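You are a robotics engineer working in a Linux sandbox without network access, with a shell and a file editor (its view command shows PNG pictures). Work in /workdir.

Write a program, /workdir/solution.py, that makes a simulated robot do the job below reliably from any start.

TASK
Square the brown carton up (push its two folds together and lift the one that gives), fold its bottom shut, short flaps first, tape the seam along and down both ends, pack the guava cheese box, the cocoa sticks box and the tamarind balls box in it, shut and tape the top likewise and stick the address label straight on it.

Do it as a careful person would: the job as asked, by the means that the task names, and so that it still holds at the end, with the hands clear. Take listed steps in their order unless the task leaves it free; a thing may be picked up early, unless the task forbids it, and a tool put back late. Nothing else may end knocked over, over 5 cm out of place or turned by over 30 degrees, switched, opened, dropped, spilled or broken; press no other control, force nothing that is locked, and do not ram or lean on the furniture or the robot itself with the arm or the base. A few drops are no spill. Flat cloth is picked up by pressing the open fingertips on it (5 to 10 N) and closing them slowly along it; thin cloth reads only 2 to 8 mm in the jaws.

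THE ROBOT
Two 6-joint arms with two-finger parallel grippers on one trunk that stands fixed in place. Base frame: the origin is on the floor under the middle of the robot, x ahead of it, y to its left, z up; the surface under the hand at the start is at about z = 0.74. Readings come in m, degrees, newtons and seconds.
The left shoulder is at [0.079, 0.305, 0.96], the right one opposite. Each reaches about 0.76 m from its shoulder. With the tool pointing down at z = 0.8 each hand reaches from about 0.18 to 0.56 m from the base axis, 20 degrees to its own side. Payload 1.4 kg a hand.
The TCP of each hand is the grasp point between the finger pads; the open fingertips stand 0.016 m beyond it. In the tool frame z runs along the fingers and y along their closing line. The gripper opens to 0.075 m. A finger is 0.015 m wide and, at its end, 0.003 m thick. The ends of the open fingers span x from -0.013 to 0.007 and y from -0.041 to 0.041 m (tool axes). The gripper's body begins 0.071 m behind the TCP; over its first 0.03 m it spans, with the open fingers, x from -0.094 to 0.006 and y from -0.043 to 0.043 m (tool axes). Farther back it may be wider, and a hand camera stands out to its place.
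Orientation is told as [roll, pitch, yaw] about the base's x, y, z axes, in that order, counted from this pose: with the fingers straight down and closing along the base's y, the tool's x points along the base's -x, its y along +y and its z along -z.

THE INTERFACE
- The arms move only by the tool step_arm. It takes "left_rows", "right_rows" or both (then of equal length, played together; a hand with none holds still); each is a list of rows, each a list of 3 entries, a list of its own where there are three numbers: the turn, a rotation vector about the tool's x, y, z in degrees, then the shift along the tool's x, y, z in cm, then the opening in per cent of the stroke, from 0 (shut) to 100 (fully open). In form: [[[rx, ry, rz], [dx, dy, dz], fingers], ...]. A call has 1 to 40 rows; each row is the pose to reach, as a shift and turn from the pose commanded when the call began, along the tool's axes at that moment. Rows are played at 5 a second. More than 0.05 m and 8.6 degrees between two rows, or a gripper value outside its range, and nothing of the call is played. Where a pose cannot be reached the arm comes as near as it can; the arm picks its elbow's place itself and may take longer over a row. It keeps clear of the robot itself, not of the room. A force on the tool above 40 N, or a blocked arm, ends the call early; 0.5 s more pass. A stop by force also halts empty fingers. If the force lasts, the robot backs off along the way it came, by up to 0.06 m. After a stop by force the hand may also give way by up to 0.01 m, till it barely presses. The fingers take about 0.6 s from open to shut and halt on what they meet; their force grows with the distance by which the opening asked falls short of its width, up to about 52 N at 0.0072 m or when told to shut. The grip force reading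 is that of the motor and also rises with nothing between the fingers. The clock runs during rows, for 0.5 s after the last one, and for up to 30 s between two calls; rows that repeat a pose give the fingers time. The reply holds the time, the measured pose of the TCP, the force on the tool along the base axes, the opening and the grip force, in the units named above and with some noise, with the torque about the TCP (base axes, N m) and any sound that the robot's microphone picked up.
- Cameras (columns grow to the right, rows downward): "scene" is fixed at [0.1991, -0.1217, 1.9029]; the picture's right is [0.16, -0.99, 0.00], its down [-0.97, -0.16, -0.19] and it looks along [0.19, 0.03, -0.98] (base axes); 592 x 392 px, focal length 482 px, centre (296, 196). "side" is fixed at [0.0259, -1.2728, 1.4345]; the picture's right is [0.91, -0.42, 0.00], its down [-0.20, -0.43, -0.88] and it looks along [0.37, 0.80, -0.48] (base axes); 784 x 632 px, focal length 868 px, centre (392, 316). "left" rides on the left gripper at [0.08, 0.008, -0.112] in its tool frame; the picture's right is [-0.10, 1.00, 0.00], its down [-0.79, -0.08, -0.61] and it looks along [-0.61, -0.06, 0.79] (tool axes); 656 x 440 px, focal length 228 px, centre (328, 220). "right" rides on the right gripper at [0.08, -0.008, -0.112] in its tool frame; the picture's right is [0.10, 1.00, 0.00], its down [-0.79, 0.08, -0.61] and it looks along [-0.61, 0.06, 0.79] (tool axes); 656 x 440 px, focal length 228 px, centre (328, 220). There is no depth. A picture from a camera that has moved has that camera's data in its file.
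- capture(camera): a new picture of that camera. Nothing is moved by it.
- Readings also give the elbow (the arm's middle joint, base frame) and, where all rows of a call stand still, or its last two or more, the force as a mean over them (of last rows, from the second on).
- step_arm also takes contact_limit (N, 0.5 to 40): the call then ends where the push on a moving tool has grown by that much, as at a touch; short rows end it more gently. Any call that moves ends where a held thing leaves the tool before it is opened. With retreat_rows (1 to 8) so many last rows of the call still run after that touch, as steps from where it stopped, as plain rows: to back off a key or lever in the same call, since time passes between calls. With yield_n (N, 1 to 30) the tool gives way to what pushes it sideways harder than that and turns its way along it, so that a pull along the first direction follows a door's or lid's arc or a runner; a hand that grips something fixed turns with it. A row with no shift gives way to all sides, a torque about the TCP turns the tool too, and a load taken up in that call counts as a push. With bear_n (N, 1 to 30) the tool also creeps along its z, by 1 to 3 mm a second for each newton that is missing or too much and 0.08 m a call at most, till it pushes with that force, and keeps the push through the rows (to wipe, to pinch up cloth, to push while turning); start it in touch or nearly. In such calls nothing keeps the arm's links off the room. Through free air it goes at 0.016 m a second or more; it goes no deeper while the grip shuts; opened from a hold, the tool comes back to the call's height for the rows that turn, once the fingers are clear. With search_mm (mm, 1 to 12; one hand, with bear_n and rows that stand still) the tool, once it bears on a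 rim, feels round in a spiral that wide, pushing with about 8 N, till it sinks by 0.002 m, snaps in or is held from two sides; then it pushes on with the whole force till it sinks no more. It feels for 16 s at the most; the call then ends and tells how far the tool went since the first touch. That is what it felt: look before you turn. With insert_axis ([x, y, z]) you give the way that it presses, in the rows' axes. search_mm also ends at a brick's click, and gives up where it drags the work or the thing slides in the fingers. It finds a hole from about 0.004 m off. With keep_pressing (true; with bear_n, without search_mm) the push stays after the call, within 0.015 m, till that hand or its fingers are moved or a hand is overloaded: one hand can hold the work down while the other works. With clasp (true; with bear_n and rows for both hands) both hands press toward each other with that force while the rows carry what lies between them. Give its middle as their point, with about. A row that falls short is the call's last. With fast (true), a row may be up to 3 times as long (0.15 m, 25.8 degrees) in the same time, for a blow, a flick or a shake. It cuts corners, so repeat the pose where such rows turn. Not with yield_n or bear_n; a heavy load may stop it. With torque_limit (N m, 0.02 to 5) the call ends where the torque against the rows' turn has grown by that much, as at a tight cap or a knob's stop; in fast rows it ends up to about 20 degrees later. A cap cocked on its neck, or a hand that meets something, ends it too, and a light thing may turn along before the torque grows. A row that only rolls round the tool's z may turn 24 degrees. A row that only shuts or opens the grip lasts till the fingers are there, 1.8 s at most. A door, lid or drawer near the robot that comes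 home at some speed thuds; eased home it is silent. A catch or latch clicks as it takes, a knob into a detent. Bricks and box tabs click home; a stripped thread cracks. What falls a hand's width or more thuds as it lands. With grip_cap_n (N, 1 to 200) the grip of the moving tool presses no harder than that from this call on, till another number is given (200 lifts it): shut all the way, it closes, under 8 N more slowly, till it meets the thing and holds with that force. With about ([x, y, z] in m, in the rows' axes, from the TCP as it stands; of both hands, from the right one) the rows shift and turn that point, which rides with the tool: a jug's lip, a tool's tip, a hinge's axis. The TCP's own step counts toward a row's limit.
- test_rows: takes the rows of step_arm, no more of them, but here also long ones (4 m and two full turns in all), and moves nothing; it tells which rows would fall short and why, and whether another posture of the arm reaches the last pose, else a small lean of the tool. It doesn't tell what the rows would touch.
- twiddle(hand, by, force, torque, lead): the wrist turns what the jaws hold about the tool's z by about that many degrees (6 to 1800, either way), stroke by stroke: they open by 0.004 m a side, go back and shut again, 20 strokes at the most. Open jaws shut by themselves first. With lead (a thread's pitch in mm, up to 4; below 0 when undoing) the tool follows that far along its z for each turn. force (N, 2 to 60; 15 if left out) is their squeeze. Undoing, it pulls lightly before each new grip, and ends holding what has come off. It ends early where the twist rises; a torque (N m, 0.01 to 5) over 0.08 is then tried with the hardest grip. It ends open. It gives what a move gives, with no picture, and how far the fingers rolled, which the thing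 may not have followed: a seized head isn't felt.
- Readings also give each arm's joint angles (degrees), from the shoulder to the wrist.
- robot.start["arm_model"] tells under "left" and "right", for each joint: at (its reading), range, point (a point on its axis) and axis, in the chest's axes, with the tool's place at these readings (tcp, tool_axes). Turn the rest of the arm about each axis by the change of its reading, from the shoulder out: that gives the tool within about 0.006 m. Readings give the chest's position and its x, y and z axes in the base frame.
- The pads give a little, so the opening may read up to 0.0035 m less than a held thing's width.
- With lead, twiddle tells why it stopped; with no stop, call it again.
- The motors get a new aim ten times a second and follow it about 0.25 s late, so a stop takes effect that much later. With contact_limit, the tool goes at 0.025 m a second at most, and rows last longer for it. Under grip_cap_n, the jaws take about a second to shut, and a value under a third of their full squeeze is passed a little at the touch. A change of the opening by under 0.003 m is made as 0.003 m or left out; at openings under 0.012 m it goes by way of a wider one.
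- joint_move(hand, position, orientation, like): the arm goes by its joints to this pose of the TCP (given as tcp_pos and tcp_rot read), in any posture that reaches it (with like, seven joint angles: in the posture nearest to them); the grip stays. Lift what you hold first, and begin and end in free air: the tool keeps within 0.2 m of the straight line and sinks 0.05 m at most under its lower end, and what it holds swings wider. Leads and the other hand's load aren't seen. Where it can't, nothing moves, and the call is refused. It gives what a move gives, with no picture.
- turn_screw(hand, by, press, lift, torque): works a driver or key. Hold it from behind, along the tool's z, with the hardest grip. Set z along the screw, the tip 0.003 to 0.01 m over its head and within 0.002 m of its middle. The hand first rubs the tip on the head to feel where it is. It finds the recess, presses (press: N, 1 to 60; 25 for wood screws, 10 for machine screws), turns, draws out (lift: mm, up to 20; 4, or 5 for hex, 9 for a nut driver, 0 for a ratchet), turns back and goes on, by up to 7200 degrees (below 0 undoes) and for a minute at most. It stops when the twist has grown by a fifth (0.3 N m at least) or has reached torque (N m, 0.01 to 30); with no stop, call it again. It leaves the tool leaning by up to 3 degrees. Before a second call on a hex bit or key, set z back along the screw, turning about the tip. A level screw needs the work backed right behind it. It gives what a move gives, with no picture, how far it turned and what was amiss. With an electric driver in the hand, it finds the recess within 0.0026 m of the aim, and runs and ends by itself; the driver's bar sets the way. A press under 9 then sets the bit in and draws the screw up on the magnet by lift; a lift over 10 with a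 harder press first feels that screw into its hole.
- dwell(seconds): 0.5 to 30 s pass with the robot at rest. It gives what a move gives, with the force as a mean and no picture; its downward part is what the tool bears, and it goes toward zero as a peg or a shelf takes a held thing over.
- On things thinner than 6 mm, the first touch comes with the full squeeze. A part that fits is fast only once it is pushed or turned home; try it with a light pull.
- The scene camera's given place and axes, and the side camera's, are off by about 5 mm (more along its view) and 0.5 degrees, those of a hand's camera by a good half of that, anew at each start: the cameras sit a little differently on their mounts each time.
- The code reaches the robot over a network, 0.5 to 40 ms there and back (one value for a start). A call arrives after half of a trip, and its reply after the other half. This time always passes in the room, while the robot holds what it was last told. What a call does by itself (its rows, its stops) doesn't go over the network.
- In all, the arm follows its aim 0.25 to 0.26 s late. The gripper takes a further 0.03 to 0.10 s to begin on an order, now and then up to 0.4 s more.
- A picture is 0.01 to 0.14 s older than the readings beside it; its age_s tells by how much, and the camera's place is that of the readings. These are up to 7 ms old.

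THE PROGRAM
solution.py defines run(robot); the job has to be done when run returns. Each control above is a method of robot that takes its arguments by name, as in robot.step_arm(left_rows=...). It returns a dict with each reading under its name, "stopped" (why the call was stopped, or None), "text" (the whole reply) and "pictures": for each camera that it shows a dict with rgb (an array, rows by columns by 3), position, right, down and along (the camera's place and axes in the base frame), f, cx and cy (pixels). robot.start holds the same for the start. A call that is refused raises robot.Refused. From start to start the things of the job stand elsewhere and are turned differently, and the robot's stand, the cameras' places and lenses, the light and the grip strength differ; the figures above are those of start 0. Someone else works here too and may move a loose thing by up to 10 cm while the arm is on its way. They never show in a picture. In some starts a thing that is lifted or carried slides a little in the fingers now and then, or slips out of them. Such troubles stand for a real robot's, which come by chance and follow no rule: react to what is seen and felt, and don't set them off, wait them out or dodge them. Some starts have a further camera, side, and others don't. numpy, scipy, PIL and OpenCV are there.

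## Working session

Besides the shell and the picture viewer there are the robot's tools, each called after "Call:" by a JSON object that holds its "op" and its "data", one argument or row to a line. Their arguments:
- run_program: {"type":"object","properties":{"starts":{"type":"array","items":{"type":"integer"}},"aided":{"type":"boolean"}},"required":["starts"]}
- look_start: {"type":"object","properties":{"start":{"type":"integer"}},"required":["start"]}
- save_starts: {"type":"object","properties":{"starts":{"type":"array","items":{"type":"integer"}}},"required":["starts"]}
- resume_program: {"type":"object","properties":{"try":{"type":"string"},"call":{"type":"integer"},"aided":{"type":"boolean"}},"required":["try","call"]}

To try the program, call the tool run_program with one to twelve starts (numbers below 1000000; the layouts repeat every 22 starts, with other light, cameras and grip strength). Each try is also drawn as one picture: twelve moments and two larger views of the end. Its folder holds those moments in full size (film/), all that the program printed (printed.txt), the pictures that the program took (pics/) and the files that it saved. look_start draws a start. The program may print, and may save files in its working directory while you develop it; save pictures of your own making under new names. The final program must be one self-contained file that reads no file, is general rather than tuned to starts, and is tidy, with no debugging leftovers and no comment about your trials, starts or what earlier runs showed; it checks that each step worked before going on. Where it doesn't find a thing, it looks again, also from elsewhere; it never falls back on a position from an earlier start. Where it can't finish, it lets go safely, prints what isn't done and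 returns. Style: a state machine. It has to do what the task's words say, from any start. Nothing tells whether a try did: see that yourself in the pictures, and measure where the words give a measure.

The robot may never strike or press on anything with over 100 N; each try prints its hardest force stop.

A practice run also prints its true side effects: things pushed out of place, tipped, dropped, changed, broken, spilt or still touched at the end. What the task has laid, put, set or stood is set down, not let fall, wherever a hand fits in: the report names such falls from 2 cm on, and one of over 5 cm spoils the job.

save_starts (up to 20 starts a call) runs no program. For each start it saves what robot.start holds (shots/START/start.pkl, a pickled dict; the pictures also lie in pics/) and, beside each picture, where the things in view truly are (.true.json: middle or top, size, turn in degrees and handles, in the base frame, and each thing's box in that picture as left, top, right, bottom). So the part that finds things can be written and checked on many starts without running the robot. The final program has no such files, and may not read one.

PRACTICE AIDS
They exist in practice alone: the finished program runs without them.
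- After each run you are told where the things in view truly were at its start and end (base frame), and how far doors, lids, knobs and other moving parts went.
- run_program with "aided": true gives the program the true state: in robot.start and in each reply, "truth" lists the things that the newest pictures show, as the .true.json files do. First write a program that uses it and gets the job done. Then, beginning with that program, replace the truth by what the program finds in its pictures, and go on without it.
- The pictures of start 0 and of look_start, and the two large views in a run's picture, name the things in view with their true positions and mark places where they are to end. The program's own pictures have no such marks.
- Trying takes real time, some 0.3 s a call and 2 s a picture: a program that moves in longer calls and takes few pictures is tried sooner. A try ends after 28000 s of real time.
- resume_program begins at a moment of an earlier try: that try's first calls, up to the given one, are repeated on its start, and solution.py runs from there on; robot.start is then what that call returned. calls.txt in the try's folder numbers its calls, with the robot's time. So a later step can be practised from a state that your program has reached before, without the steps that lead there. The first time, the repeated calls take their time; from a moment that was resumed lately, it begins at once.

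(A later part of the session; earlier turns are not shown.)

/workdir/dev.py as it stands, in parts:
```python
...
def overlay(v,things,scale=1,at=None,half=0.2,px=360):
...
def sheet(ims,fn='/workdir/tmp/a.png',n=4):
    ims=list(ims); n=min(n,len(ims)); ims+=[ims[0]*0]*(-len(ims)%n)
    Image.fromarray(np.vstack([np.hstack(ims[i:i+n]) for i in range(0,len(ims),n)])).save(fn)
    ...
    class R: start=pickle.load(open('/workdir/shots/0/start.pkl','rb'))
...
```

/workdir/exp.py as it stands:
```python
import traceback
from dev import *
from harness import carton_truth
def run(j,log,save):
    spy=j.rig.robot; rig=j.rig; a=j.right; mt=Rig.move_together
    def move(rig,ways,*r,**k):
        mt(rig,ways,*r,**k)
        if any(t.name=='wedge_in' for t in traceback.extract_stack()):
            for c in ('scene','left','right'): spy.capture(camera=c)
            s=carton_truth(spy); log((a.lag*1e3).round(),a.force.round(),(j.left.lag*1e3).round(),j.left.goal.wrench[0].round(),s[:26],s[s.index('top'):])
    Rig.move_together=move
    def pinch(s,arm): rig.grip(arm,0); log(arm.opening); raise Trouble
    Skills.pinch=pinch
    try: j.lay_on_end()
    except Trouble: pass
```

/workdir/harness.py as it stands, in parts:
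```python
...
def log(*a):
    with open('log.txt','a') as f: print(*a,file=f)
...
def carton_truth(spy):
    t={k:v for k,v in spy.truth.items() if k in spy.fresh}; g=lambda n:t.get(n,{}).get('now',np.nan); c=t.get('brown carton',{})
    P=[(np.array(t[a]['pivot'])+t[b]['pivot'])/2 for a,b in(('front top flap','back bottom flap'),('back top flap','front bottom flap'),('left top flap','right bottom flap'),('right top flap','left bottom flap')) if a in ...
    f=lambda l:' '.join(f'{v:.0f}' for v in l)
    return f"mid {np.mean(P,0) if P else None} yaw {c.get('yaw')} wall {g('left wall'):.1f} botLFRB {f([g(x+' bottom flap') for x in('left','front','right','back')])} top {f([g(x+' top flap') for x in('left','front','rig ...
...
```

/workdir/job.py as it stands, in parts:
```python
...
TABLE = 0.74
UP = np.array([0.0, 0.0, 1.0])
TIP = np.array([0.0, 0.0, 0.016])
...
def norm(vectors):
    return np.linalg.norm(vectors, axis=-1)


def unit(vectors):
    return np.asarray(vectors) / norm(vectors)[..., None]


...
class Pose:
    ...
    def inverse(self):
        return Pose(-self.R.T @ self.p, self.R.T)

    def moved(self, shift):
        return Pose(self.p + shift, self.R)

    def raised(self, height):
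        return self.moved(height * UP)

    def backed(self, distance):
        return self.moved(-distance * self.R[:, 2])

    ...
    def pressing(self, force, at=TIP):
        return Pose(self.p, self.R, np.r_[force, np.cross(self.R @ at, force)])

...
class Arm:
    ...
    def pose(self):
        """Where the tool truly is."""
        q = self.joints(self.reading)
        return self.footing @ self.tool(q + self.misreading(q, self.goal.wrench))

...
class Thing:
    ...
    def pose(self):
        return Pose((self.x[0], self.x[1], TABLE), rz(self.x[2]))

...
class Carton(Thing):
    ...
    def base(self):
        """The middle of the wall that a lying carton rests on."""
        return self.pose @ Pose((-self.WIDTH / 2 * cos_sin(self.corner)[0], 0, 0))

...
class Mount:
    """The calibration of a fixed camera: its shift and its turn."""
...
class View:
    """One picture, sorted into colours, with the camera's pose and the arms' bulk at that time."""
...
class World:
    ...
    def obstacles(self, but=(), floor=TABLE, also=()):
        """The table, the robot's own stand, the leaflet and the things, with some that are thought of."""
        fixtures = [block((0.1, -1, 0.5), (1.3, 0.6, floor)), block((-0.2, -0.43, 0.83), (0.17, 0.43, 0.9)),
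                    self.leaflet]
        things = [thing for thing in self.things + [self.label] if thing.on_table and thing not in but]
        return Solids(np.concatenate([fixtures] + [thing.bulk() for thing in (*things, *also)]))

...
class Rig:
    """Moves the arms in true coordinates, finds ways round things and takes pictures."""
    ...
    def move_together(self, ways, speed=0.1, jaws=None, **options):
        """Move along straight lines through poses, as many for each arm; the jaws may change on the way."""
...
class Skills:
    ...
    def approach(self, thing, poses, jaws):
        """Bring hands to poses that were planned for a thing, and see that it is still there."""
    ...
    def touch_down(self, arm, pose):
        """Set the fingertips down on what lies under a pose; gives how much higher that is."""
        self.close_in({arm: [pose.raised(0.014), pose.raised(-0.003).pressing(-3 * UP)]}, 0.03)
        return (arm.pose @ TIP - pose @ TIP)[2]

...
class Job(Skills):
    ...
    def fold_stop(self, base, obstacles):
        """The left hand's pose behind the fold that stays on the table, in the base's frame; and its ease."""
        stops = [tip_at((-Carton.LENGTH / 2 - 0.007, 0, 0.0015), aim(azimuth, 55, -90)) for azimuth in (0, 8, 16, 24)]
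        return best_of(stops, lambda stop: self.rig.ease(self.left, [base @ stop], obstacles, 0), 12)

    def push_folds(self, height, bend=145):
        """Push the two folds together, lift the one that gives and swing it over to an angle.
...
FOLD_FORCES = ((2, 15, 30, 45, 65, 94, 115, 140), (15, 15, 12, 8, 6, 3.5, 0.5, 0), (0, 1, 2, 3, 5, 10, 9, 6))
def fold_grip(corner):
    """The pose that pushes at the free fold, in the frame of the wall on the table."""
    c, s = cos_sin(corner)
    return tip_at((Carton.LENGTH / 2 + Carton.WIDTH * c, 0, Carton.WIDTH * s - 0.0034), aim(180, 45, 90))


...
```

Call:
{"op": "resume_program", "data": {
  "try": "119_start25",
  "call": 359,
  "aided": true
}}

```text
start 25: the program ran to its end; ended at 632 s after 78 calls; force stops 0; side effects: parcel front bottom is still touched; parcel front top is still touched; parcel right top is still touched; picture: runs/123_start25/film.png
truly, at the start (base frame, m): brown carton middle [0.505, -0.149, 0.742], turned -78.0 degrees; guava cheese box middle [0.475, 0.258, 0.756], turned -82.0 degrees; brown carton inside top [0.461, -0.158, 0.813], turned -78.0 degrees; cocoa sticks box middle [0.666, 0.059, 0.758], turned -1.0 degrees; tamarind balls box middle [0.498, 0.073, 0.759], turned -19.0 degrees; address label middle [0.684, 0.173, 0.815], turned -79.0 degrees; brown carton front bottom flap middle [0.421, -0.167, 0.742], turned to 0.0 degrees (shut 90.0, open 0.0); brown carton left bottom flap middle [0.417, -0.132, 0.748], turned to 0.0 degrees (shut 90.0, open 0.0); brown carton back bottom flap middle [0.451, -0.304, 0.751], turned to 0.0 degrees (shut 90.0, open 0.0); brown carton right bottom flap middle [0.462, -0.337, 0.744], turned to -0.0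 degrees (shut 90.0, open 0.0); brown carton left wall middle [0.498, -0.114, 0.748], turned to 2.0 degrees (shut 90.0, open 0.0); brown carton back wall middle [0.535, -0.285, 0.751], turned to 178.0 degrees (shut 90.0, open 0.0); brown carton right wall middle [0.543, -0.32, 0.744], turned to 2.0 degrees (shut 90.0, open 0.0); brown carton left top flap middle [0.578, -0.097, 0.748], turned to 0.0 degrees (shut 90.0, open 0.0); brown carton front top flap middle [0.589, -0.13, 0.742], turned to 0.0 degrees (shut 90.0, open 0.0); brown carton back top flap middle [0.619, -0.267, 0.751], turned to 0.0 degrees (shut 90.0, open 0.0)
truly, at the end (base frame, m): brown carton middle [0.361, -0.122, 0.861], turned -87.0 degrees; guava cheese box middle [0.475, 0.258, 0.756], turned -82.0 degrees; brown carton inside top [0.432, -0.118, 0.906], turned -87.0 degrees; cocoa sticks box middle [0.35, 0.235, 0.758], turned -90.0 degrees; tamarind balls box middle [0.352, 0.119, 0.759], turned 0.0 degrees; address label middle [0.684, 0.173, 0.815], turned -79.0 degrees; brown carton front bottom flap middle [0.396, -0.12, 0.912], turned to 90.3 degrees (shut 90.0, open 0.0); brown carton left bottom flap middle [0.429, -0.047, 0.908], turned to 90.0 degrees (shut 90.0, open 0.0); brown carton right top flap middle [0.436, -0.211, 0.782], turned to 23.7 degrees (shut 90.0, open 0.0); brown carton front top flap middle [0.359, -0.122, 0.775], turned to -2.5 degrees (shut 90.0, open 0.0); brown carton back bottom flap middle [0.469, -0.117, 0.912], turned to 90.2 degrees (shut 90.0, open 0.0); brown carton left wall middle [0.428, -0.012, 0.861], turned to 89.8 degrees (shut 90.0, open 0.0); brown carton right wall middle [0.437, -0.225, 0.861], turned to 89.8 degrees (shut 90.0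, open 0.0); brown carton right bottom flap middle [0.436, -0.19, 0.908], turned to 90.0 degrees (shut 90.0, open 0.0); brown carton back wall middle [0.504, -0.116, 0.861], turned to 90.2 degrees (shut 90.0, open 0.0); brown carton left top flap middle [0.428, -0.012, 0.779], turned to 0.0 degrees (shut 90.0, open 0.0)
truly, parts that move: brown carton front bottom flap turns from 90 (shut) to 0 (open) degrees: 0 at the start, 0 to 90.3 on the way, 90.3 at the end; brown carton left bottom flap turns from 90 (shut) to 0 (open) degrees: 0 at the start, 0 to 90 on the way, 90 at the end; brown carton back bottom flap turns from 90 (shut) to 0 (open) degrees: 0 at the start, 0 to 90.3 on the way, 90.2 at the end; brown carton right bottom flap turns from 90 (shut) to 0 (open) degrees: -0 at the start, -0 to 90 on the way, 90 at the end; brown carton left wall turns from 90 (shut) to 0 (open) degrees: 2 at the start, 2 to 89.8 on the way, 89.8 at the end; brown carton back wall turns from 90 (shut) to 0 (open) degrees: 178 at the start, 90.2 to 178 on the way, 90.2 at the end; brown carton right wall turns from 90 (shut) to 0 (open) degrees: 2 at the start, 2 to 89.8 on the way, 89.8 at the end; brown carton left top flap turns from 90 (shut) to 0 (open) degrees: 0 at the start, 0 to 0 on the way, 0 at the end
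```

```bash
cd /workdir && cut -c1-220 runs/123_start25/log.txt | tail -30
```

```text
  [364] brown  0.68 [ 0.427 -0.117] -86.1 | mid [ 0.43  -0.118  0.861] yaw -87.0 wall 89.8 botLFRB 90 90 90 90 top 0 -1 -0 nan
[1. 1. 1.] [ 0. -1.  1.] [ 1. -1.  0.] 0.0 mid [ 0.43  -0.118  0.861] top 0 -1 -0 nan
[1. 1. 1.] [ 0. -0.  1.] [ 0. -1. -0.] 0.0 mid [ 0.43  -0.118  0.861] top 0 -1 -0 nan
[1. 1. 1.] [-1. -1.  1.] [-2.  1. -2.] 0.0 mid [ 0.434 -0.119  0.861] top 0 -3 -0 nan
[ 2. -0.  2.] [ 3. -2. -3.] [-2.  1. -2.] 0.0 mid [ 0.434 -0.119  0.861] top 0 -3 -0 nan
[-1.  0.  1.] [-1. -0. -1.] [-2.  1. -2.] 0.0 mid [ 0.434 -0.119  0.861] top 0 -3 -0 nan
[-7. 11.  9.] [  4. -12.  -5.] [-2. -2. -1.] 0.0 mid [ 0.435 -0.117  0.861] top 0 -3 3 nan
[-2.  3.  2.] [-3.  2.  4.] [-2. -1. -1.] 0.0 mid [ 0.435 -0.117  0.861] top 0 -3 3 nan
[-2.  3.  2.] [-3.  1.  1.] [ 0. -1. -1.] -3.0 mid [ 0.432 -0.117  0.861] top 0 -1 3 nan
[-3.  3.  1.] [-2.  1.  2.] [-1. -2. -1.] 0.0 mid [ 0.433 -0.117  0.861] top 0 -2 3 nan
[-3.  4.  4.] [ 3. -6. -5.] [-1. -2. -1.] 0.0 mid [ 0.433 -0.117  0.861] top 0 -2 13 nan
[-3.  6.  6.] [ 3. -6. -5.] [-2. -2. -1.] 0.0 mid [ 0.433 -0.117  0.861] top 0 -2 22 nan
[-1.  5.  7.] [ 3. -6. -5.] [-2. -1. -1.] 0.0 mid [ 0.434 -0.117  0.861] top 0 -3 24 nan
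[-2.  5.  5.] [ 1. -6. -2.] [-2. -1. -2.] 0.0 mid [ 0.434 -0.117  0.861] top 0 -3 25 nan
[-0.  3.  6.] [ 0. -4. -1.] [-2. -1. -1.] 0.0 mid [ 0.434 -0.117  0.861] top 0 -3 26 nan
[-0.  3.  6.] [ 4. -7. -6.] [-2. -1. -2.] 0.0 mid [ 0.434 -0.117  0.861] top 0 -3 27 nan
[-1.  3.  5.] [-2. -3. -1.] [-3.  0. -3.] 0.0 mid [ 0.434 -0.117  0.861] top 0 -3 27 nan
[-0.  3.  5.] [ 1. -5. -3.] [-3. -0. -3.] 0.0 mid [ 0.434 -0.117  0.861] top 0 -3 28 nan
[0. 2. 4.] [-3. -2. -1.] [-3.  0. -3.] 0.0 mid [ 0.434 -0.117  0.861] top 0 -3 29 nan
0.0027
```

```bash
cd /workdir && cat G; grep -n "==\|Trouble\|trouble" runs/119_start30/log.txt | head -40; awk '/square the carton/{f=1} f' runs/119_start30/log.txt | cut -c1-170 | head -60
```

```text
#!/bin/bash
# logs of the last run(s); S = start, N lines, W width, X exclude, I include
r=$(ls runs | tail -1 | cut -d_ -f1); for d in runs/${1:-$r}_start${S:-*}; do echo "== $d"; sed -E "s/ +/ /g; s/\[ /[/g; s/ \]/]/g; s/([0-9])\.([] ])/\1\2/g; s/\b0\.([0-9])/.\1/g; s/nan/_/g; s/botLFRB/b/; s/(mid|yaw) //g; s/ wall / w/" $d/log.txt | cut -c1-${W:-200} | grep -vE "${X:-zzzz}" | grep -E "${I:-.}" | tail -${N:-60}; done
57:  [393] peek trouble mid None yaw -104.0 wall nan botLFRB nan nan nan nan top nan nan nan nan l err [ 1. -3.  0.] F [1. 0. 0.] r err [-0. -1. -1.] F [ 3. -2.  3.]
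64:  [412] peek trouble mid None yaw -104.0 wall nan botLFRB nan nan nan nan top nan nan nan nan l err [0. 0. 2.] F [ 1. -0. -1.] r err [-1. -0. -2.] F [-2.  1. -2.]
70:  [430] peek trouble mid None yaw -104.0 wall nan botLFRB nan nan nan nan top nan nan nan nan l err [2. 1. 4.] F [-2. -1. -2.] r err [-1.  3. -3.] F [-4.  3. -4.]
76:  [448] peek trouble mid None yaw -104.0 wall nan botLFRB nan nan nan nan top nan nan nan nan l err [ 4.  1. -1.] F [ 1.  1. -2.] r err [1. 2. 4.] F [-5.  2. -6.]
82:  [466] peek trouble mid None yaw -104.0 wall nan botLFRB nan nan nan nan top nan nan nan nan l err [-1. -0.  1.] F [ 1.  0. -1.] r err [-2.  0.  0.] F [-2.  1. -4.]
[231] t=344 square the carton up
  [239] brown  0.96 [ 0.415 -0.179] -99.1 | mid [ 0.406 -0.175  0.746] yaw -99.0 wall 2.0 botLFRB 0 0 -0 0 top 0 0 nan 0
  [260] brown  0.97 [ 0.416 -0.176] -99.7 | mid [ 0.407 -0.171  0.746] yaw -99.0 wall 2.0 botLFRB 0 0 -0 0 top 0 0 nan 0
      shape 0.98 [ 0.416 -0.175] -100 2 4 0 2 1 -0 2 2 -1
  [267] brown  0.97 [ 0.417 -0.175] -99.7 | mid [ 0.407 -0.171  0.746] yaw -99.0 wall 2.0 botLFRB 0 0 -0 0 top 0 0 nan 0
  [288] brown  0.98 [ 0.417 -0.17 ] -100.1 | mid [ 0.409 -0.166  0.746] yaw -100.0 wall 2.0 botLFRB 0 0 -0 0 top 0 0 nan 0
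      shape 0.98 [ 0.417 -0.17 ] -100 2 4 0 3 1 -0 2 3 -1
  [295] brown  0.96 [ 0.418 -0.169] -100.3 | mid [ 0.409 -0.166  0.746] yaw -100.0 wall 2.0 botLFRB 0 0 -0 0 top 0 0 nan 0
  [320] brown  0.97 [ 0.416 -0.187] -98.8 | mid [ 0.408 -0.183  0.746] yaw -99.0 wall 2.0 botLFRB 0 0 -0 0 top 0 0 nan 0
      shape 0.97 [ 0.416 -0.187] -99 2 4 1 3 1 -0 2 4 -1
  [327] brown  0.94 [ 0.416 -0.187] -99.0 | mid [ 0.408 -0.183  0.746] yaw -99.0 wall 2.0 botLFRB 0 0 -0 0 top 0 0 nan 0
  [348] brown  0.95 [ 0.42  -0.181] -99.4 | mid [ 0.411 -0.177  0.749] yaw -99.0 wall 4.3 botLFRB 0 0 -0 0 top 0 0 nan 0
      shape 0.97 [ 0.42  -0.181] -100 4 4 0 3 1 -0 3 4 -1
  [355] brown  0.96 [ 0.42  -0.181] -99.6 | mid [ 0.411 -0.177  0.749] yaw -99.0 wall 4.3 botLFRB 0 0 -0 0 top 0 0 nan 0
  [380] brown LOST 0.00 [ 0.435 -0.092] -99.6 | mid [ 0.459 -0.01   0.768] yaw -104.0 wall 20.7 botLFRB 0 1 -0 0 top 0 0 0 0
  [389] brown LOST 0.01 [ 0.435 -0.092] -99.6 | mid None yaw None wall nan botLFRB nan nan nan nan top nan nan nan nan
   TROUBLE: the brown carton is not to be seen ['square:1886', 'measure_corner:1952', 'find:1277']
  [393] peek trouble mid None yaw -104.0 wall nan botLFRB nan nan nan nan top nan nan nan nan l err [ 1. -3.  0.] F [1. 0. 0.] r err [-0. -1. -1.] F [ 3. -2.  3.]
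While trying to square the carton up: the brown carton is not to be seen.
[393] t=629 square the carton up
[394] t=629 stand it on its top
  [399] brown LOST 0.02 [ 0.435 -0.092] -99.6 | mid [ 0.459 -0.01   0.768] yaw -104.0 wall 20.7 botLFRB 0 1 -0 0 top 0 0 0 0
  [408] brown LOST 0.02 [ 0.435 -0.092] -99.6 | mid None yaw None wall nan botLFRB nan nan nan nan top nan nan nan nan
   TROUBLE: the brown carton is not to be seen ['stand_up:2031', 'tumble:1995', 'carry:1964', 'approach:1293', 'find:1277']
  [412] peek trouble mid None yaw -104.0 wall nan botLFRB nan nan nan nan top nan nan nan nan l err [0. 0. 2.] F [ 1. -0. -1.] r err [-1. -0. -2.] F [-2.  1. -2.]
While trying to stand it on its top: the brown carton is not to be seen.
[412] t=678 stand it on its top
  [417] brown LOST 0.02 [ 0.435 -0.092] -99.6 | mid [ 0.459 -0.01   0.768] yaw -104.0 wall 20.7 botLFRB 0 1 -0 0 top 0 0 0 0
  [426] brown LOST 0.01 [ 0.435 -0.092] -99.6 | mid None yaw None wall nan botLFRB nan nan nan nan top nan nan nan nan
   TROUBLE: the brown carton is not to be seen ['stand_up:2031', 'tumble:1995', 'carry:1964', 'approach:1293', 'find:1277']
  [430] peek trouble mid None yaw -104.0 wall nan botLFRB nan nan nan nan top nan nan nan nan l err [2. 1. 4.] F [-2. -1. -2.] r err [-1.  3. -3.] F [-4.  3. -4.]
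While trying to stand it on its top: the brown carton is not to be seen.
[430] t=718 stand it on its top
  [435] brown LOST 0.02 [ 0.435 -0.092] -99.6 | mid [ 0.459 -0.01   0.768] yaw -104.0 wall 20.7 botLFRB 0 1 -0 0 top 0 0 0 0
  [444] brown LOST 0.01 [ 0.435 -0.092] -99.6 | mid None yaw None wall nan botLFRB nan nan nan nan top nan nan nan nan
   TROUBLE: the brown carton is not to be seen ['stand_up:2031', 'tumble:1995', 'carry:1964', 'approach:1293', 'find:1277']
  [448] peek trouble mid None yaw -104.0 wall nan botLFRB nan nan nan nan top nan nan nan nan l err [ 4.  1. -1.] F [ 1.  1. -2.] r err [1. 2. 4.] F [-5.  2. -6.]
While trying to stand it on its top: the brown carton is not to be seen.
[448] t=766 stand it on its top
  [453] brown LOST 0.02 [ 0.435 -0.092] -99.6 | mid [ 0.459 -0.01   0.768] yaw -104.0 wall 20.7 botLFRB 0 1 -0 0 top 0 0 0 0
  [462] brown LOST 0.01 [ 0.435 -0.092] -99.6 | mid None yaw None wall nan botLFRB nan nan nan nan top nan nan nan nan
   TROUBLE: the brown carton is not to be seen ['stand_up:2031', 'tumble:1995', 'carry:1964', 'approach:1293', 'find:1277']
  [466] peek trouble mid None yaw -104.0 wall nan botLFRB nan nan nan nan top nan nan nan nan l err [-1. -0.  1.] F [ 1.  0. -1.] r err [-2.  0.  0.] F [-2.  1. -4.]
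[466] t=807 end, real 872 cpu 131
```

```bash
cd /workdir && cat parts/f_rig.py
```

```text
# ------------------------------------------------------------------------------ motion

class Rig:
    """Moves the arms in true coordinates, finds ways round things and takes pictures."""

    def __init__(self, robot, world):
        self.robot, self.world = robot, world
        self.left, self.right = self.arms = Arm('left'), Arm('right')
        self.scene, self.table_tints = Mount(), {}
        self.heard = []
        for arm in self.arms:
            arm.read(robot.start)
            arm.goal = arm.sent = arm.reading

    def other(self, arm):
        return self.right if arm is self.left else self.left

    def call(self, tool, **arguments):
        try:
            reply = getattr(self.robot, tool)(**arguments)
        except self.robot.Refused as refusal:
            raise Trouble(f'{tool} was refused: {refusal}') from None
        for arm in self.arms:
            arm.read(reply)
        for line in reply['text'].splitlines():
            if line.startswith('heard:'):
                self.heard += line.replace(',', ' ').split()[1:]
        return reply

    def look(self, owner):
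        camera = 'scene' if owner is self.scene else owner.name
        picture = self.call('capture', camera=camera)['pictures'][camera]
        return View(picture, owner, self.arms, self.table_tints)

    def play(self, paths, **options):
        """Run paths of one true pose and one opening a row."""
        done = 0
        while done < len(next(iter(paths.values()))):
            rows, last = {}, {}
            for arm, path in paths.items():
                poses, openings = zip(*path[done:done + 40])
                orders = [arm.order(pose) for pose in poses]
                last[arm], arm.jaws = (poses[-1], orders[-1]), openings[-1]
                rows[f'{arm.name}_rows'] = [
                    [arm.sent.turn_to(order).tolist(), (100 * (arm.sent.inverse() @ order.p)).tolist(),
                     100 * float(jaws) / FULL_OPENING] for order, jaws in zip(orders, openings)]
            reply = self.call('step_arm', **rows, **options)
            stop = reply['stopped'] or ''.join(re.findall(r'.*out of reach.*', reply['text']))
            for arm in paths:
                arm.goal, arm.sent = (arm.pose, arm.reading) if stop else last[arm]
                arm.in_step &= not stop
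            if stop and not self.is_harmless(stop):
                raise Trouble(stop)
            done += int(re.search(r'row (\d+)', stop)[1]) if stop else 40

    def is_harmless(self, stop):
        """Whether a stop only tells that something has left open jaws, or that a row fell a little short."""
        return (any(arm.jaws and f'{arm.name} hand): the held thing left' in stop for arm in self.arms)
                or re.search(r'row \d.*short by 0\.00[0-7] m and [0-2]\.', stop))

    def move_together(self, ways, speed=0.1, jaws=None, **options):
        """Move along straight lines through poses, as many for each arm; the jaws may change on the way."""
        ways = {arm: [arm.goal] + list(way) for arm, way in ways.items()}
        rows = np.max([[max(5 * norm(b.p - a.p) / speed, norm(a.turn_to(b)) / 6.5, 1e-3)
                        + norm((b.wrench - a.wrench)[:3]) / 2 for a, b in zip(way, way[1:])]
                       for way in ways.values()], 0)
        clock = np.r_[0, np.cumsum(rows)]
        ticks = np.linspace(0, clock[-1], math.ceil(clock[-1]) + 1)
        places = np.interp(ticks, clock, np.arange(len(clock)))
        legs = np.minimum(places.astype(int), len(rows) - 1)
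        self.play({arm: list(zip([way[k].toward(way[k + 1], place - k) for k, place in zip(legs, places)],
                                 np.linspace(arm.jaws, arm.jaws if jaws is None else jaws, len(ticks))))
                   for arm, way in ways.items()}, **options)

    def move(self, arm, *way, speed=0.1, **options):
        self.move_together({arm: way}, speed, **options)

    def grip(self, arm, jaws, force=200):
        arm.jaws = jaws
        self.move(arm, arm.goal, grip_cap_n=force)

    def settle(self, *arms):
        """Take up what the soft joints fall short of their aim in free air."""
        for arm in arms:
            arm.trim = np.clip(arm.trim + arm.joints(arm.goal) - arm.joints(arm.pose), -2.5, 2.5)
        self.move_together({arm: [arm.goal] for arm in arms})

    def shove(self, arm, goal, load):
        """Slide what the fingertips bear on to a goal, pushing harder for as long as they fall short."""
        force = load * (0.4 * unit(goal.p - arm.goal.p) - UP)
        self.move(arm, arm.goal.pressing(force), goal.pressing(force), speed=0.06)
        for _ in range(3):
            short = arm.lag * (1, 1, 0)
            if norm(short) > 0.005:
                force = force + np.clip(220 * short, -4, 4)
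                self.move(arm, goal.pressing(force))

    def push_home(self, arm, way):
        """Push along a way against the other hand, harder and harder, till they are as close as their goals."""
        other, force = self.other(arm), 0
        bearing = other.goal.wrench[:3]
        while force < 9 and (short := (arm.lag - other.lag) @ way) > 0.002:
            force += np.clip(150 * short, 0.5, 2.5)
            self.move_together({arm: [arm.goal.pressing(force * way)], other: [other.goal.pressing(bearing - 0.8 * force * way)]})

    def travel(self, arm, goal, jaws=None):
        """Go to a pose by any free way, and set the jaws on the way."""
        jaws = arm.jaws if jaws is None or arm.load else jaws
        if jaws == arm.jaws and np.allclose(arm.joints(goal), arm.joints(arm.goal), atol=0.01):
            return
        way = [arm.tool(q) for q in self.route(arm, arm.joints(goal), jaws)]
        arm.trim = np.zeros(6)
        if jaws != arm.jaws and len(way) > 1:
            self.move(arm, *way[:len(way) // 2], speed=0.2)
            way = way[len(way) // 2:]
        arm.jaws = jaws
        self.move(arm, *way, speed=0.2)
        if not arm.in_step:
            self.get_in_step(arm)

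    def get_in_step(self, arm):
        """Rows count from the last command, which a stop leaves unknown: give an absolute one."""
        order = arm.order(arm.goal)
        turn = Rotation.from_matrix(order.R @ TOOL_DOWN).as_euler('xyz', degrees=True)
        try:
            reply = self.call('joint_move', hand=arm.name, position=order.p.tolist(),
                              orientation=turn.tolist(), like=list(arm.angles))
        except Trouble:
            return
        arm.in_step = not reply['stopped']
        arm.sent = order if arm.in_step else arm.reading

    def room(self, arm, q, obstacles, jaws=None, tip_weight=1):
        """The arm's least distance from the obstacles and from itself."""
        balls = arm.balls(q, jaws)
        outriggers = balls[-len(STALK) - len(arm.cargo):][2:]
        gaps = obstacles.gaps(balls[3:]) * np.where(balls[3:, 3] < 0.0075, tip_weight, 1)
        return min(gaps.min(), ball_gap(outriggers, balls[:13]) + 0.015)

    def ease(self, arm, poses, obstacles, jaws=None):
        """The least margin that the poses leave, in degrees of a joint or in millimetres."""
        margin = math.inf
        for pose in poses:
            margin = min(margin, arm.slack(pose) - 2)
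            if margin > 0:
                margin = min(margin, 1000 * self.room(arm, arm.joints(pose), obstacles, jaws, 3))
            if margin <= 0:
                break
        return margin

    def route(self, arm, goal, jaws):
        """Joint angles in small steps to a goal, by the shortest way over a random roadmap."""
        start, other = arm.joints(arm.goal), self.other(arm)
        obstacles, beside = self.world.obstacles(), other.bulk(other.goal)
        levers = np.array([1, 1, 0.8, 0.5, 0.45, 0.35])

        def gaps(q, opening):
            return np.array([self.room(arm, q, obstacles, opening), ball_gap(arm.balls(q, opening), beside)])

        ends = [(start, arm.jaws, gaps(start, arm.jaws)), (goal, jaws, gaps(goal, jaws))]
        if ends[1][2].min() < -0.01:
            raise Trouble(f'something is in the {arm.name} arm\'s way')

        def free(q):
            distances = [norm((q - end) * levers) for end, _, _ in ends]
            wanted = np.min([gap - 0.002 + 0.001 * far for (_, _, gap), far in zip(ends, distances)], 0)
            return all(gaps(q, ends[np.argmin(distances)][1]) >= np.minimum(wanted, clearance))

        def steps(a, b):
            return np.linspace(a, b, int(norm((b - a) * levers) / 1.5) + 2)[1:]

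        def clear(a, b):
            return all(map(free, RANDOM.permutation(steps(a, b))))

        for count, clearance in ((200, 0.025), (300, 0.018), (400, 0.01)):
            if clear(start, goal):
                return steps(start, goal)
            shares = np.clip(RANDOM.uniform(-0.5, 1.5, (3 * count, 1)), 0, 1)
            spread = RANDOM.uniform(3, count / 7, shares.shape) / np.sqrt(levers)
            samples = np.clip(start + shares * (goal - start) + RANDOM.normal(0, spread), arm.LOW + 7, arm.HIGH - 7)
            nodes = np.array([start, goal, *itertools.islice(filter(free, samples), count)])
            path = nodes[shortest_path(norm((nodes[:, None] - nodes) * levers), lambda a, b: clear(nodes[a], nodes[b]))]
            if len(path):
                return np.vstack([steps(a, b) for a, b in zip(path, path[1:])])
        raise Trouble(f'the {arm.name} arm finds no free way')


def shortest_path(lengths, passable):
    """The nodes on the shortest way from node 0 to node 1, or none."""
    reached, heap = set(), [(0, 0, [0])]
    while heap:
        _, length, path = heapq.heappop(heap)
        here = path[-1]
        if here in reached or (here and not passable(path[-2], here)):
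            continue
        if here == 1:
            return path
        reached.add(here)
        for k in set(range(len(lengths))) - reached:
            farther = length + lengths[here, k]
            heapq.heappush(heap, (farther + lengths[k, 1], farther, path + [k]))
    return []


def least(*margins):
    """The least of some margins, given as functions; none is worked out once one has failed."""
    smallest = math.inf
    for margin in margins:
        if smallest > 0:
            smallest = min(smallest, margin())
    return smallest


def best_of(options, ease, enough=8):
    """The first option with enough ease, or else the easiest that is possible at all; and its ease."""
    best, most = None, 0
    for option in options:
        margin = ease(option)
        if margin > most:
            best, most = option, margin
        if margin >= enough:
            break
    return best, most


def choose(options, ease, what, enough=8):
    best, margin = best_of(options, ease, enough)
    if not margin:
        raise Trouble(f'there is no way to {what}')
    return best
```

```bash
cd /workdir && cat harness.py; cat R; sed -n 232,256p runs/119_start30/calls.txt | cut -c1-200; sed -n 352,380p runs/119_start30/calls.txt | cut -c1-120
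```

```text
"""Dev wrapper: runs job.STATES with logging, overlays, pickles and resume."""
import os,sys,glob,pickle,traceback,time,json
from dev import *
CFG=json.load(open('/workdir/cfg.json'))
def log(*a):
    with open('log.txt','a') as f: print(*a,file=f)
class Spy:
    def __init__(s,robot): s.r=robot; s.start=robot.start; s.Refused=robot.Refused; s.n=0; s.t=robot.start['time']; s.truth={}; s.fresh=set()
    def __getattr__(s,name):
        def f(**kw):
            try: r=getattr(s.r,name)(**kw)
            except s.Refused as e: log('   REFUSED',name,e); raise
            s.n+=1; s.t=r.get('time',s.t)
            if name!='capture': s.fresh=set()
            else:
                for t in r.get('truth') or []: k=t['name'].replace('brown carton ',''); s.truth[k]=t; s.fresh.add(k)
            h=[l for l in r['text'].splitlines() if l.startswith('heard')]
            if r.get('stopped') or h not in ([],['heard: rip']) or 'out of reach' in r['text']: log(f'   [{s.n}]',r.get('stopped') or '',*h,*[l[:200] for l in r['text'].splitlines() if 'out of reach' in l])
            return r
        return f
def carton_truth(spy):
    t={k:v for k,v in spy.truth.items() if k in spy.fresh}; g=lambda n:t.get(n,{}).get('now',np.nan); c=t.get('brown carton',{})
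    P=[(np.array(t[a]['pivot'])+t[b]['pivot'])/2 for a,b in(('front top flap','back bottom flap'),('back top flap','front bottom flap'),('left top flap','right bottom flap'),('right top flap','left bottom flap')) if a in t and b in t]
    f=lambda l:' '.join(f'{v:.0f}' for v in l)
    return f"mid {np.mean(P,0) if P else None} yaw {c.get('yaw')} wall {g('left wall'):.1f} botLFRB {f([g(x+' bottom flap') for x in('left','front','right','back')])} top {f([g(x+' top flap') for x in('left','front','right','back')])}"
def instrument(spy):
    os.makedirs('im',exist_ok=True); os.makedirs('st',exist_ok=True)
    locate=World.locate
    def loc(w,thing,views,*a,**k):
        before=thing.x.copy()
        if len(views)<=3 or thing is w.boxes[-1]: pickle.dump((w,thing,views,spy.truth),open(f'im/{spy.n:04d}.pkl','wb'))
        ok=locate(w,thing,views,*a,**k)
        if len(views)>3 and ok: return ok
        tr=''
        if thing is w.carton: tr=carton_truth(spy)
        elif thing in true_xy(spy.truth,w): tr=true_xy(spy.truth,w)[thing]
        ag=outline_match(w.evidence(thing,views))
        if len(views)>1 or not ok: log(f'  [{spy.n}] {thing.name[:5]} {"" if ok else "LOST"} {ag:.2f}',thing.x[:2],f'{thing.x[2]:.1f}','|',tr)
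        if 1<len(views)<=3: sheet([overlay(v,[thing],at=thing.blocks().mean((0,1)),half=0.22 if thing in(w.carton,w.gun) else 0.12,px=300) for v in views],f'im/{spy.n:04d}.png')
        return ok
    World.locate=loc; fs=World.fit_shape
    def fit_shape(w,views):
        r=fs(w,views); log(f'      shape {outline_match(w.evidence(w.carton,views)):.2f}',w.carton.x[:2],' '.join(f'{v:.0f}' for v in w.carton.x[2:])); return r
    World.fit_shape=fit_shape
    def peek(j,tag='',cams=('side','scene')):
        ims=[]
        for c in cams:
            if c in spy.start['pictures'] or c!='side' or getattr(j,'has_side',0):
                p=spy.capture(camera=c)['pictures'][c]; v=View(p,{'left':j.left,'right':j.right}.get(c) or Mount(),j.rig.arms,{})
                ims.append(overlay(v,[],at=j.carton.middle.p+(0,0,0.03),half=0.24,px=300))
        sheet(ims,f'im/{spy.n:04d}p.png')
        log(f'  [{spy.n}] peek {tag}',carton_truth(spy),*[f'{a.name[0]} err {((a.pose@TIP-a.goal@TIP)*1e3).round()} F {a.force.round()}' for a in j.rig.arms])
    Job.peek=peek; job.log=log; rl=Strip.roll
    def roll(s,st,rips):
        try: rl(s,st,rips)
        finally: log(f'  [{spy.n}] roll',(s.offset*1e3).round(),s.rig.heard.count('rip'),'of',rips,f'seat {(s.seat.x-s.seat.first)[0]*1e3:.0f} {s.seat.x[3]:.1f}')
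    Strip.roll=roll; ke=Skills.seems_moved; ft=job.fit
    def keep_eye_on(j,thing,arm):
        def fit(priors,ev,*a):
            ft(priors,ev,*a); (s,v),=ev; d=norm(s.x[:2]-thing.x[:2])*1e3; g=(agreement(ev,thing.pose@inner_points(thing)[None])<-0.2).mean()
            if d>5 or g>0.2 or abs(s.x[2]-thing.x[2])>4: log(f'  [{spy.n}] eye {thing.name[:5]} {d:.0f} mm {s.x[2]-thing.x[2]:.0f} deg gone {g:.2f}'); sheet([overlay(v,[s])],f'im/{spy.n:04d}e.png')
        job.fit=fit
        try: return ke(j,thing,arm)
        finally: job.fit=ft
    Skills.seems_moved=keep_eye_on
    mt=Rig.move_together
    def stepwise(rig,ways,*a,**k):
        t=next(t for t in traceback.extract_stack()[::-1] if t.filename.endswith(('job.py','exp.py')) and t.name!='move'); n=len(next(iter(ways.values())))
        every=CFG.get('step',{}).get(t.name)
        if not every: return mt(rig,ways,*a,**k)
        for i in range(0,n,every):
            mt(rig,{arm:w[i:i+every] for arm,w in ways.items()},*a,**k); spy.job.peek(f'{t.name}:{t.lineno}/{min(i+every,n)}',CFG.get('cams',['side']))
    Rig.move_together=stepwise
def run(robot):
    spy=Spy(robot); instrument(spy); k=0
    if robot.start['time']>0:
        j,k,spy.n,spy.truth=load(CFG['resume']); j.rig.robot=spy
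        k=[n for n,*_ in job.STATES].index(CFG.get('state') or k)
    else: j=Job(spy); j.has_side='side' in robot.start['pictures']
    fails=0; rounds=0; spy.job=j
    def save(name):
        j.rig.robot=None; pickle.dump((j,name,spy.n,spy.truth),open(f'st/{spy.n}.pkl','wb')); j.rig.robot=spy
    if CFG.get('exp'):
        import exp
        try: exp.run(j,log,save)
        except Exception: log(traceback.format_exc()[-600:])
        return save('survey the table')
    class Stop(Exception): pass
    def wrap(name,f):
        def step(j):
            nonlocal fails
            save(name)
            if name==CFG.get('stop'): raise Stop
            log(f'[{spy.n}] t={spy.t:.0f} {name}')
            try: f(j)
            except Moved as e: log('   again:',e); raise
            except Trouble as e:
                log('   TROUBLE:',e,[f'{t.name}:{t.lineno}' for t in traceback.extract_tb(e.__traceback__)[1:]]); fails+=1; j.peek('trouble',('side','scene','left','right'))
                if fails>CFG.get('fails',0): raise Stop
                raise
            if f is Job.survey: log('   ',errs(spy.truth,j.world))
        return name,step
    job.STATES[:]=[wrap(*s) for s in job.STATES]; job.print=log; t0=time.time()
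    try: j.run(k)
    except Stop: pass
    except Exception: log(traceback.format_exc())
    log(f'[{spy.n}] t={spy.t:.0f} end, real {time.time()-t0:.0f} cpu {time.process_time():.0f}')
#!/bin/bash
# R try call [state] [stop] : set cfg for a resume
python3 -c "
import json,sys; a=sys.argv[1:]+['','']; json.dump({'resume':f'/workdir/runs/{a[0]}/st/{a[1]}.pkl','state':a[2],'stop':a[3],'exp':'$EXP','step':{k.split(':')[0]:int(k.split(':')[1]) for k in '$STEP'.split()},'cams':'${CAMS:-side}'.split()},open('/workdir/cfg.json','w'))" "$@"; ls /workdir/runs/$1/st/$2.pkl
232 343.9 s capture
233 346.6 s step_arm
234 349.7 s step_arm
235 351.8 s step_arm
236 353.9 s step_arm
237 353.9 s capture
238 354.0 s capture
239 354.1 s capture
240 355.6 s step_arm
241 356.6 s step_arm
242 358.3 s step_arm
243 359.4 s step_arm
244 360.3 s step_arm
245 362.0 s step_arm
246 363.7 s step_arm
247 366.1 s step_arm
248 370.4 s step_arm
249 374.7 s step_arm
250 377.6 s step_arm
251 379.6 s step_arm
252 381.9 s step_arm
253 383.9 s step_arm
254 386.6 s step_arm
255 386.6 s capture
256 386.7 s capture
352 546.5 s step_arm
353 546.5 s capture
354 546.5 s capture
355 546.6 s capture
356 548.1 s step_arm
357 549.0 s step_arm
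358 550.7 s step_arm
359 551.8 s step_arm
360 552.7 s step_arm
361 554.5 s step_arm
362 556.2 s step_arm
363 558.6 s step_arm
364 562.9 s step_arm
365 567.7 s step_arm
366 569.4 s step_arm
367 572.1 s step_arm
368 575.3 s step_arm
369 579.8 s step_arm
370 588.3 s dwell
371 593.0 s step_arm
372 597.4 s step_arm
373 599.3 s step_arm
374 602.0 s step_arm
375 602.0 s capture
376 602.1 s capture
377 602.2 s capture
378 602.4 s capture
379 602.4 s capture
380 602.5 s capture
```

```bash
cd /workdir && cat > exp.py <<'E'
import traceback
from dev import *
from harness import carton_truth
def run(j,log,save):
    spy=j.rig.robot; rig=j.rig; mt=Rig.move_together
    def move(rig,ways,*r,**k):
        mt(rig,ways,*r,**k)
        t=[t for t in traceback.extract_stack() if t.name=='push_folds']
        if t and not any(t.name=='approach' for t in traceback.extract_stack()):
            b=j.carton.base.inverse()
            log(t[0].lineno,*[f'{a.name[0]} at {(b@(a.pose@TIP)*1e3).round(1)} goal {(b@(a.goal@TIP)*1e3).round(1)} F {a.force.round()}' for a in rig.arms])
            if any(t.name=='swing' for t in traceback.extract_stack()):
                ims=[]
                for c in ('side','left','right'):
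                    if c=='side' and not j.has_side: c='scene'
                    p=spy.capture(camera=c)['pictures'][c]; v=View(p,{'left':j.left,'right':j.right}.get(c) or Mount(),rig.arms,{})
                    ims.append(overlay(v,[],at=(j.left if c=='left' else j.right).pose@TIP,half=0.04,px=330))
                sheet(ims,f'im/{spy.n:04d}p.png'); log('    ',spy.n,carton_truth(spy)[:50])
    Rig.move_together=move
    j.push_folds(0.0035)
E
EXP=1 ./R 119_start30 231
```

```text
/workdir/runs/119_start30/st/231.pkl
```

Call:
{"op": "resume_program", "data": {
  "try": "119_start30",
  "call": 231,
  "aided": true
}}

```text
start 30: the program ran to its end; ended at 380 s after 27 calls; force stops 0; side effects: none; picture: runs/124_start30/film.png
truly, at the start (base frame, m): brown carton middle [0.468, -0.128, 0.742], turned 7.0 degrees; guava cheese box middle [0.415, 0.228, 0.756], turned -167.0 degrees; brown carton inside top [0.473, -0.173, 0.813], turned 7.0 degrees; cocoa sticks box middle [0.42, 0.352, 0.758], turned 148.0 degrees; tamarind balls box middle [0.46, 0.125, 0.759], turned 89.0 degrees; address label middle [0.533, 0.213, 0.815], turned -94.0 degrees; label feeder middle [0.571, 0.21, 0.777], turned -94.0 degrees; brown carton left top flap middle [0.423, -0.051, 0.748], turned to 0.0 degrees (shut 90.0, open 0.0); brown carton left wall middle [0.433, -0.133, 0.748], turned to 2.0 degrees (shut 90.0, open 0.0); brown carton front top flap middle [0.457, -0.043, 0.742], turned to 0.0 degrees (shut 90.0, open 0.0); brown carton left bottom flap middle [0.443, -0.214, 0.748], turned to 0.0 degrees (shut 90.0, open 0.0); brown carton front bottom flap middle [0.478, -0.214, 0.742], turned to 0.0 degrees (shut 90.0, open 0.0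); brown carton back top flap middle [0.596, -0.026, 0.751], turned to 0.0 degrees (shut 90.0, open 0.0); brown carton back wall middle [0.607, -0.111, 0.751], turned to 178.0 degrees (shut 90.0, open 0.0)
truly, at the end (base frame, m): brown carton middle [0.42, -0.102, 0.742], turned -100.0 degrees; guava cheese box middle [0.415, 0.228, 0.756], turned -167.0 degrees; brown carton inside top [0.376, -0.094, 0.813], turned -100.0 degrees; cocoa sticks box middle [0.42, 0.352, 0.758], turned 148.0 degrees; tamarind balls box middle [0.46, 0.125, 0.759], turned 89.0 degrees; address label middle [0.533, 0.213, 0.815], turned -94.0 degrees; brown carton left wall middle [0.426, -0.067, 0.748], turned to 2.0 degrees (shut 90.0, open 0.0); brown carton right wall middle [0.391, -0.274, 0.744], turned to 2.0 degrees (shut 90.0, open 0.0); brown carton left top flap middle [0.507, -0.081, 0.748], turned to 0.4 degrees (shut 90.0, open 0.0); brown carton left bottom flap middle [0.344, -0.053, 0.748], turned to 0.3 degrees (shut 90.0, open 0.0); brown carton right bottom flap middle [0.309, -0.261, 0.744], turned to -0.0 degrees (shut 90.0, open 0.0); brown carton back wall middle [0.396, -0.24, 0.751], turned to 178.0 degrees (shut 90.0, open 0.0); brown carton front top flap middle [0.505, -0.116, 0.742], turned to 0.0 degrees (shut 90.0, open 0.0); brown carton front bottom flap middle [0.335, -0.087, 0.742], turned to 0.0 degrees (shut 90.0, open 0.0); brown carton back top flap middle [0.482, -0.254, 0.751], turned to 0.0 degrees (shut 90.0, open 0.0); brown carton back bottom flap middle [0.311, -0.225, 0.75], turned to 0.1 degrees (shut 90.0, open 0.0)
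truly, parts that move: brown carton left top flap turns from 90 (shut) to 0 (open) degrees: 0 at the start, 0 to 0.4 on the way, 0.4 at the end; brown carton left wall turns from 90 (shut) to 0 (open) degrees: 2 at the start, 2 to 2 on the way, 2 at the end; brown carton front top flap turns from 90 (shut) to 0 (open) degrees: 0 at the start, 0 to 0 on the way, 0 at the end; brown carton left bottom flap turns from 90 (shut) to 0 (open) degrees: 0 at the start, 0 to 0.4 on the way, 0.3 at the end; brown carton front bottom flap turns from 90 (shut) to 0 (open) degrees: 0 at the start, 0 to 0 on the way, 0 at the end; brown carton back top flap turns from 90 (shut) to 0 (open) degrees: 0 at the start, 0 to 0 on the way, 0 at the end; brown carton back wall turns from 90 (shut) to 0 (open) degrees: 178 at the start, 178 to 178 on the way, 178 at the end; brown carton back bottom flap turns from 90 (shut) to 0 (open) degrees: 0 at the start, 0 to 0.1 on the way, 0.1 at the end
```

```bash
cd /workdir && ./G; ls runs/124_start30/im
```

```text
== runs/124_start30
 [238] brown .96 [.415 -.179] -99.2 | [.406 -.175 .746] -99.0 w2.0 b 0 0 -0 0 top 0 0 _ 0
1937 l at [-114.1 -1 14.9] goal [-112 0 15.5] F [-6 2 3] r at [279.7 2 39.7] goal [280.1 1.3 40.3] F [-0 1 2]
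1937 l at [-112.2 -.2 15.5] goal [-112 0 15.5] F [-7 2 1] r at [279.6 1.9 39.7] goal [280.1 1.3 40.3] F [0 1 2]
1937 l at [-112.1 -.2 .5] goal [-112 0 -1.5] F [-1 0 7] r at [279.6 1.9 39.6] goal [280.1 1.3 40.3] F [-1 1 1]
1939 l at [-111.9 -.3 .7] goal [-112 0 -1.5] F [-1 0 7] r at [260.4 0 17.1] goal [258.9 0 15.5] F [1 -2 2]
1939 l at [-111.8 -.2 .6] goal [-112 0 -1.5] F [-1 2 7] r at [259.1 .4 15.1] goal [258.9 0 15.5] F [-4 1 1]
1939 l at [-111.7 -.2 .6] goal [-112 0 -1.5] F [-1 2 6] r at [258.8 1.4 -.2] goal [258.9 0 -1.5] F [-1 -3 9]
1940 l at [-111.7 -.4 .6] goal [-112 0 -1.5] F [-1 1 6] r at [245.5 -.6 .3] goal [244.9 0 3.3] F [2 -7 2]
1941 l at [-110.3 -1.6 .5] goal [-112 0 1.5] F [-2 17 6] r at [238 -2.7 5.5] goal [244.9 0 3.3] F [-1 -16 -2]
 249 [.406 -.169 .748] -99.0 w2.0 botL
1941 l at [-112.7 -.9 .8] goal [-112 0 1.5] F [6 8 6] r at [222.8 4.9 80.1] goal [204 0 97.4] F [-2 -19 1]
 253 [.413 -.162 .786] -98.0 w2.0 botL
1942 l at [-113.1 -1.7 .4] goal [-112 0 1.5] F [6 13 6] r at [235.6 -6 6.6] goal [244.9 0 3.3] F [-6 -6 2]
 257 [.406 -.167 .75] -100.0 w2.0 bot
1943 l at [-139.4 4 41.9] goal [-140.7 -0 42.5] F [7 -2 -2] r at [276.5 1.2 36] goal [280.3 0 38.7] F [2 -2 -4]
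0238.pkl
0238.png
0249p.png
0253p.png
0257p.png
```

```bash
cd /workdir && ./M 124_30:p
```

```text
(no output)
```

View /workdir/tmp/a.png

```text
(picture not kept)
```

```bash
cd /workdir && cat > exp.py <<'E'
import traceback
from dev import *
from harness import carton_truth
def run(self,log,save,height=0.0035):
    spy=self.rig.robot
    rig, carton, left, right = self.rig, self.carton, self.left, self.right
    def fold(corner): return carton.base @ fold_grip(corner).moved((0, 0, height))
    def pushed(corner,extra):
        push, down = (np.interp(corner, FOLD_FORCES[0], forces) for forces in FOLD_FORCES[1:])
        d=unit(fold(corner)@TIP-stop@TIP)*extra
        return {left: stop.pressing(0.9 * push * outward - 6 * UP+0.9*d), right: fold(corner).pressing(-push * outward - down * UP-d)}
    def go(c,e):
        rig.move_together({a:[p] for a,p in pushed(c,e).items()},0.04)
        b=carton.base.inverse(); spy.capture(camera='scene')
        log(c,e,f'span {norm(left.pose@TIP-right.pose@TIP)*1e3:.0f} want {norm(left.goal@TIP-right.goal@TIP)*1e3:.0f}',*[f'{a.name[0]} {(b.R@(a.pose@TIP-a.goal@TIP)*1e3).round()} F {a.force.round()}' for a in rig.arms],carton_truth(spy)[:48])
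        return norm(left.pose@TIP-right.pose@TIP)
    stop = self.fold_stop(carton.base, self.world.obstacles([carton], TABLE - 0.1))[0]
    self.approach(carton, {left: (carton.base @ stop).raised(0.05), right: fold(2).backed(0.05)}, 0)
    stop, outward = carton.base @ stop, carton.base.R[:, 0]
    self.touch_down(left, stop)
    height += self.touch_down(right, fold(2).moved(0.014 * outward - height * UP))
    rig.move(right, fold(2).moved(0.014 * outward), fold(2), speed=0.03)
    flat=go(2,0)
    for c in (15,30): go(c,0)
    for e in range(0,19,3):
        if flat-go(40,e)>0.008: break
    for c in (45,55,65,75,85,94): go(c,round(e*np.interp(c,(40,60,94),(1,.5,.25)),1))
E
EXP=1 ./R 119_start30 231
```

```text
/workdir/runs/119_start30/st/231.pkl
```

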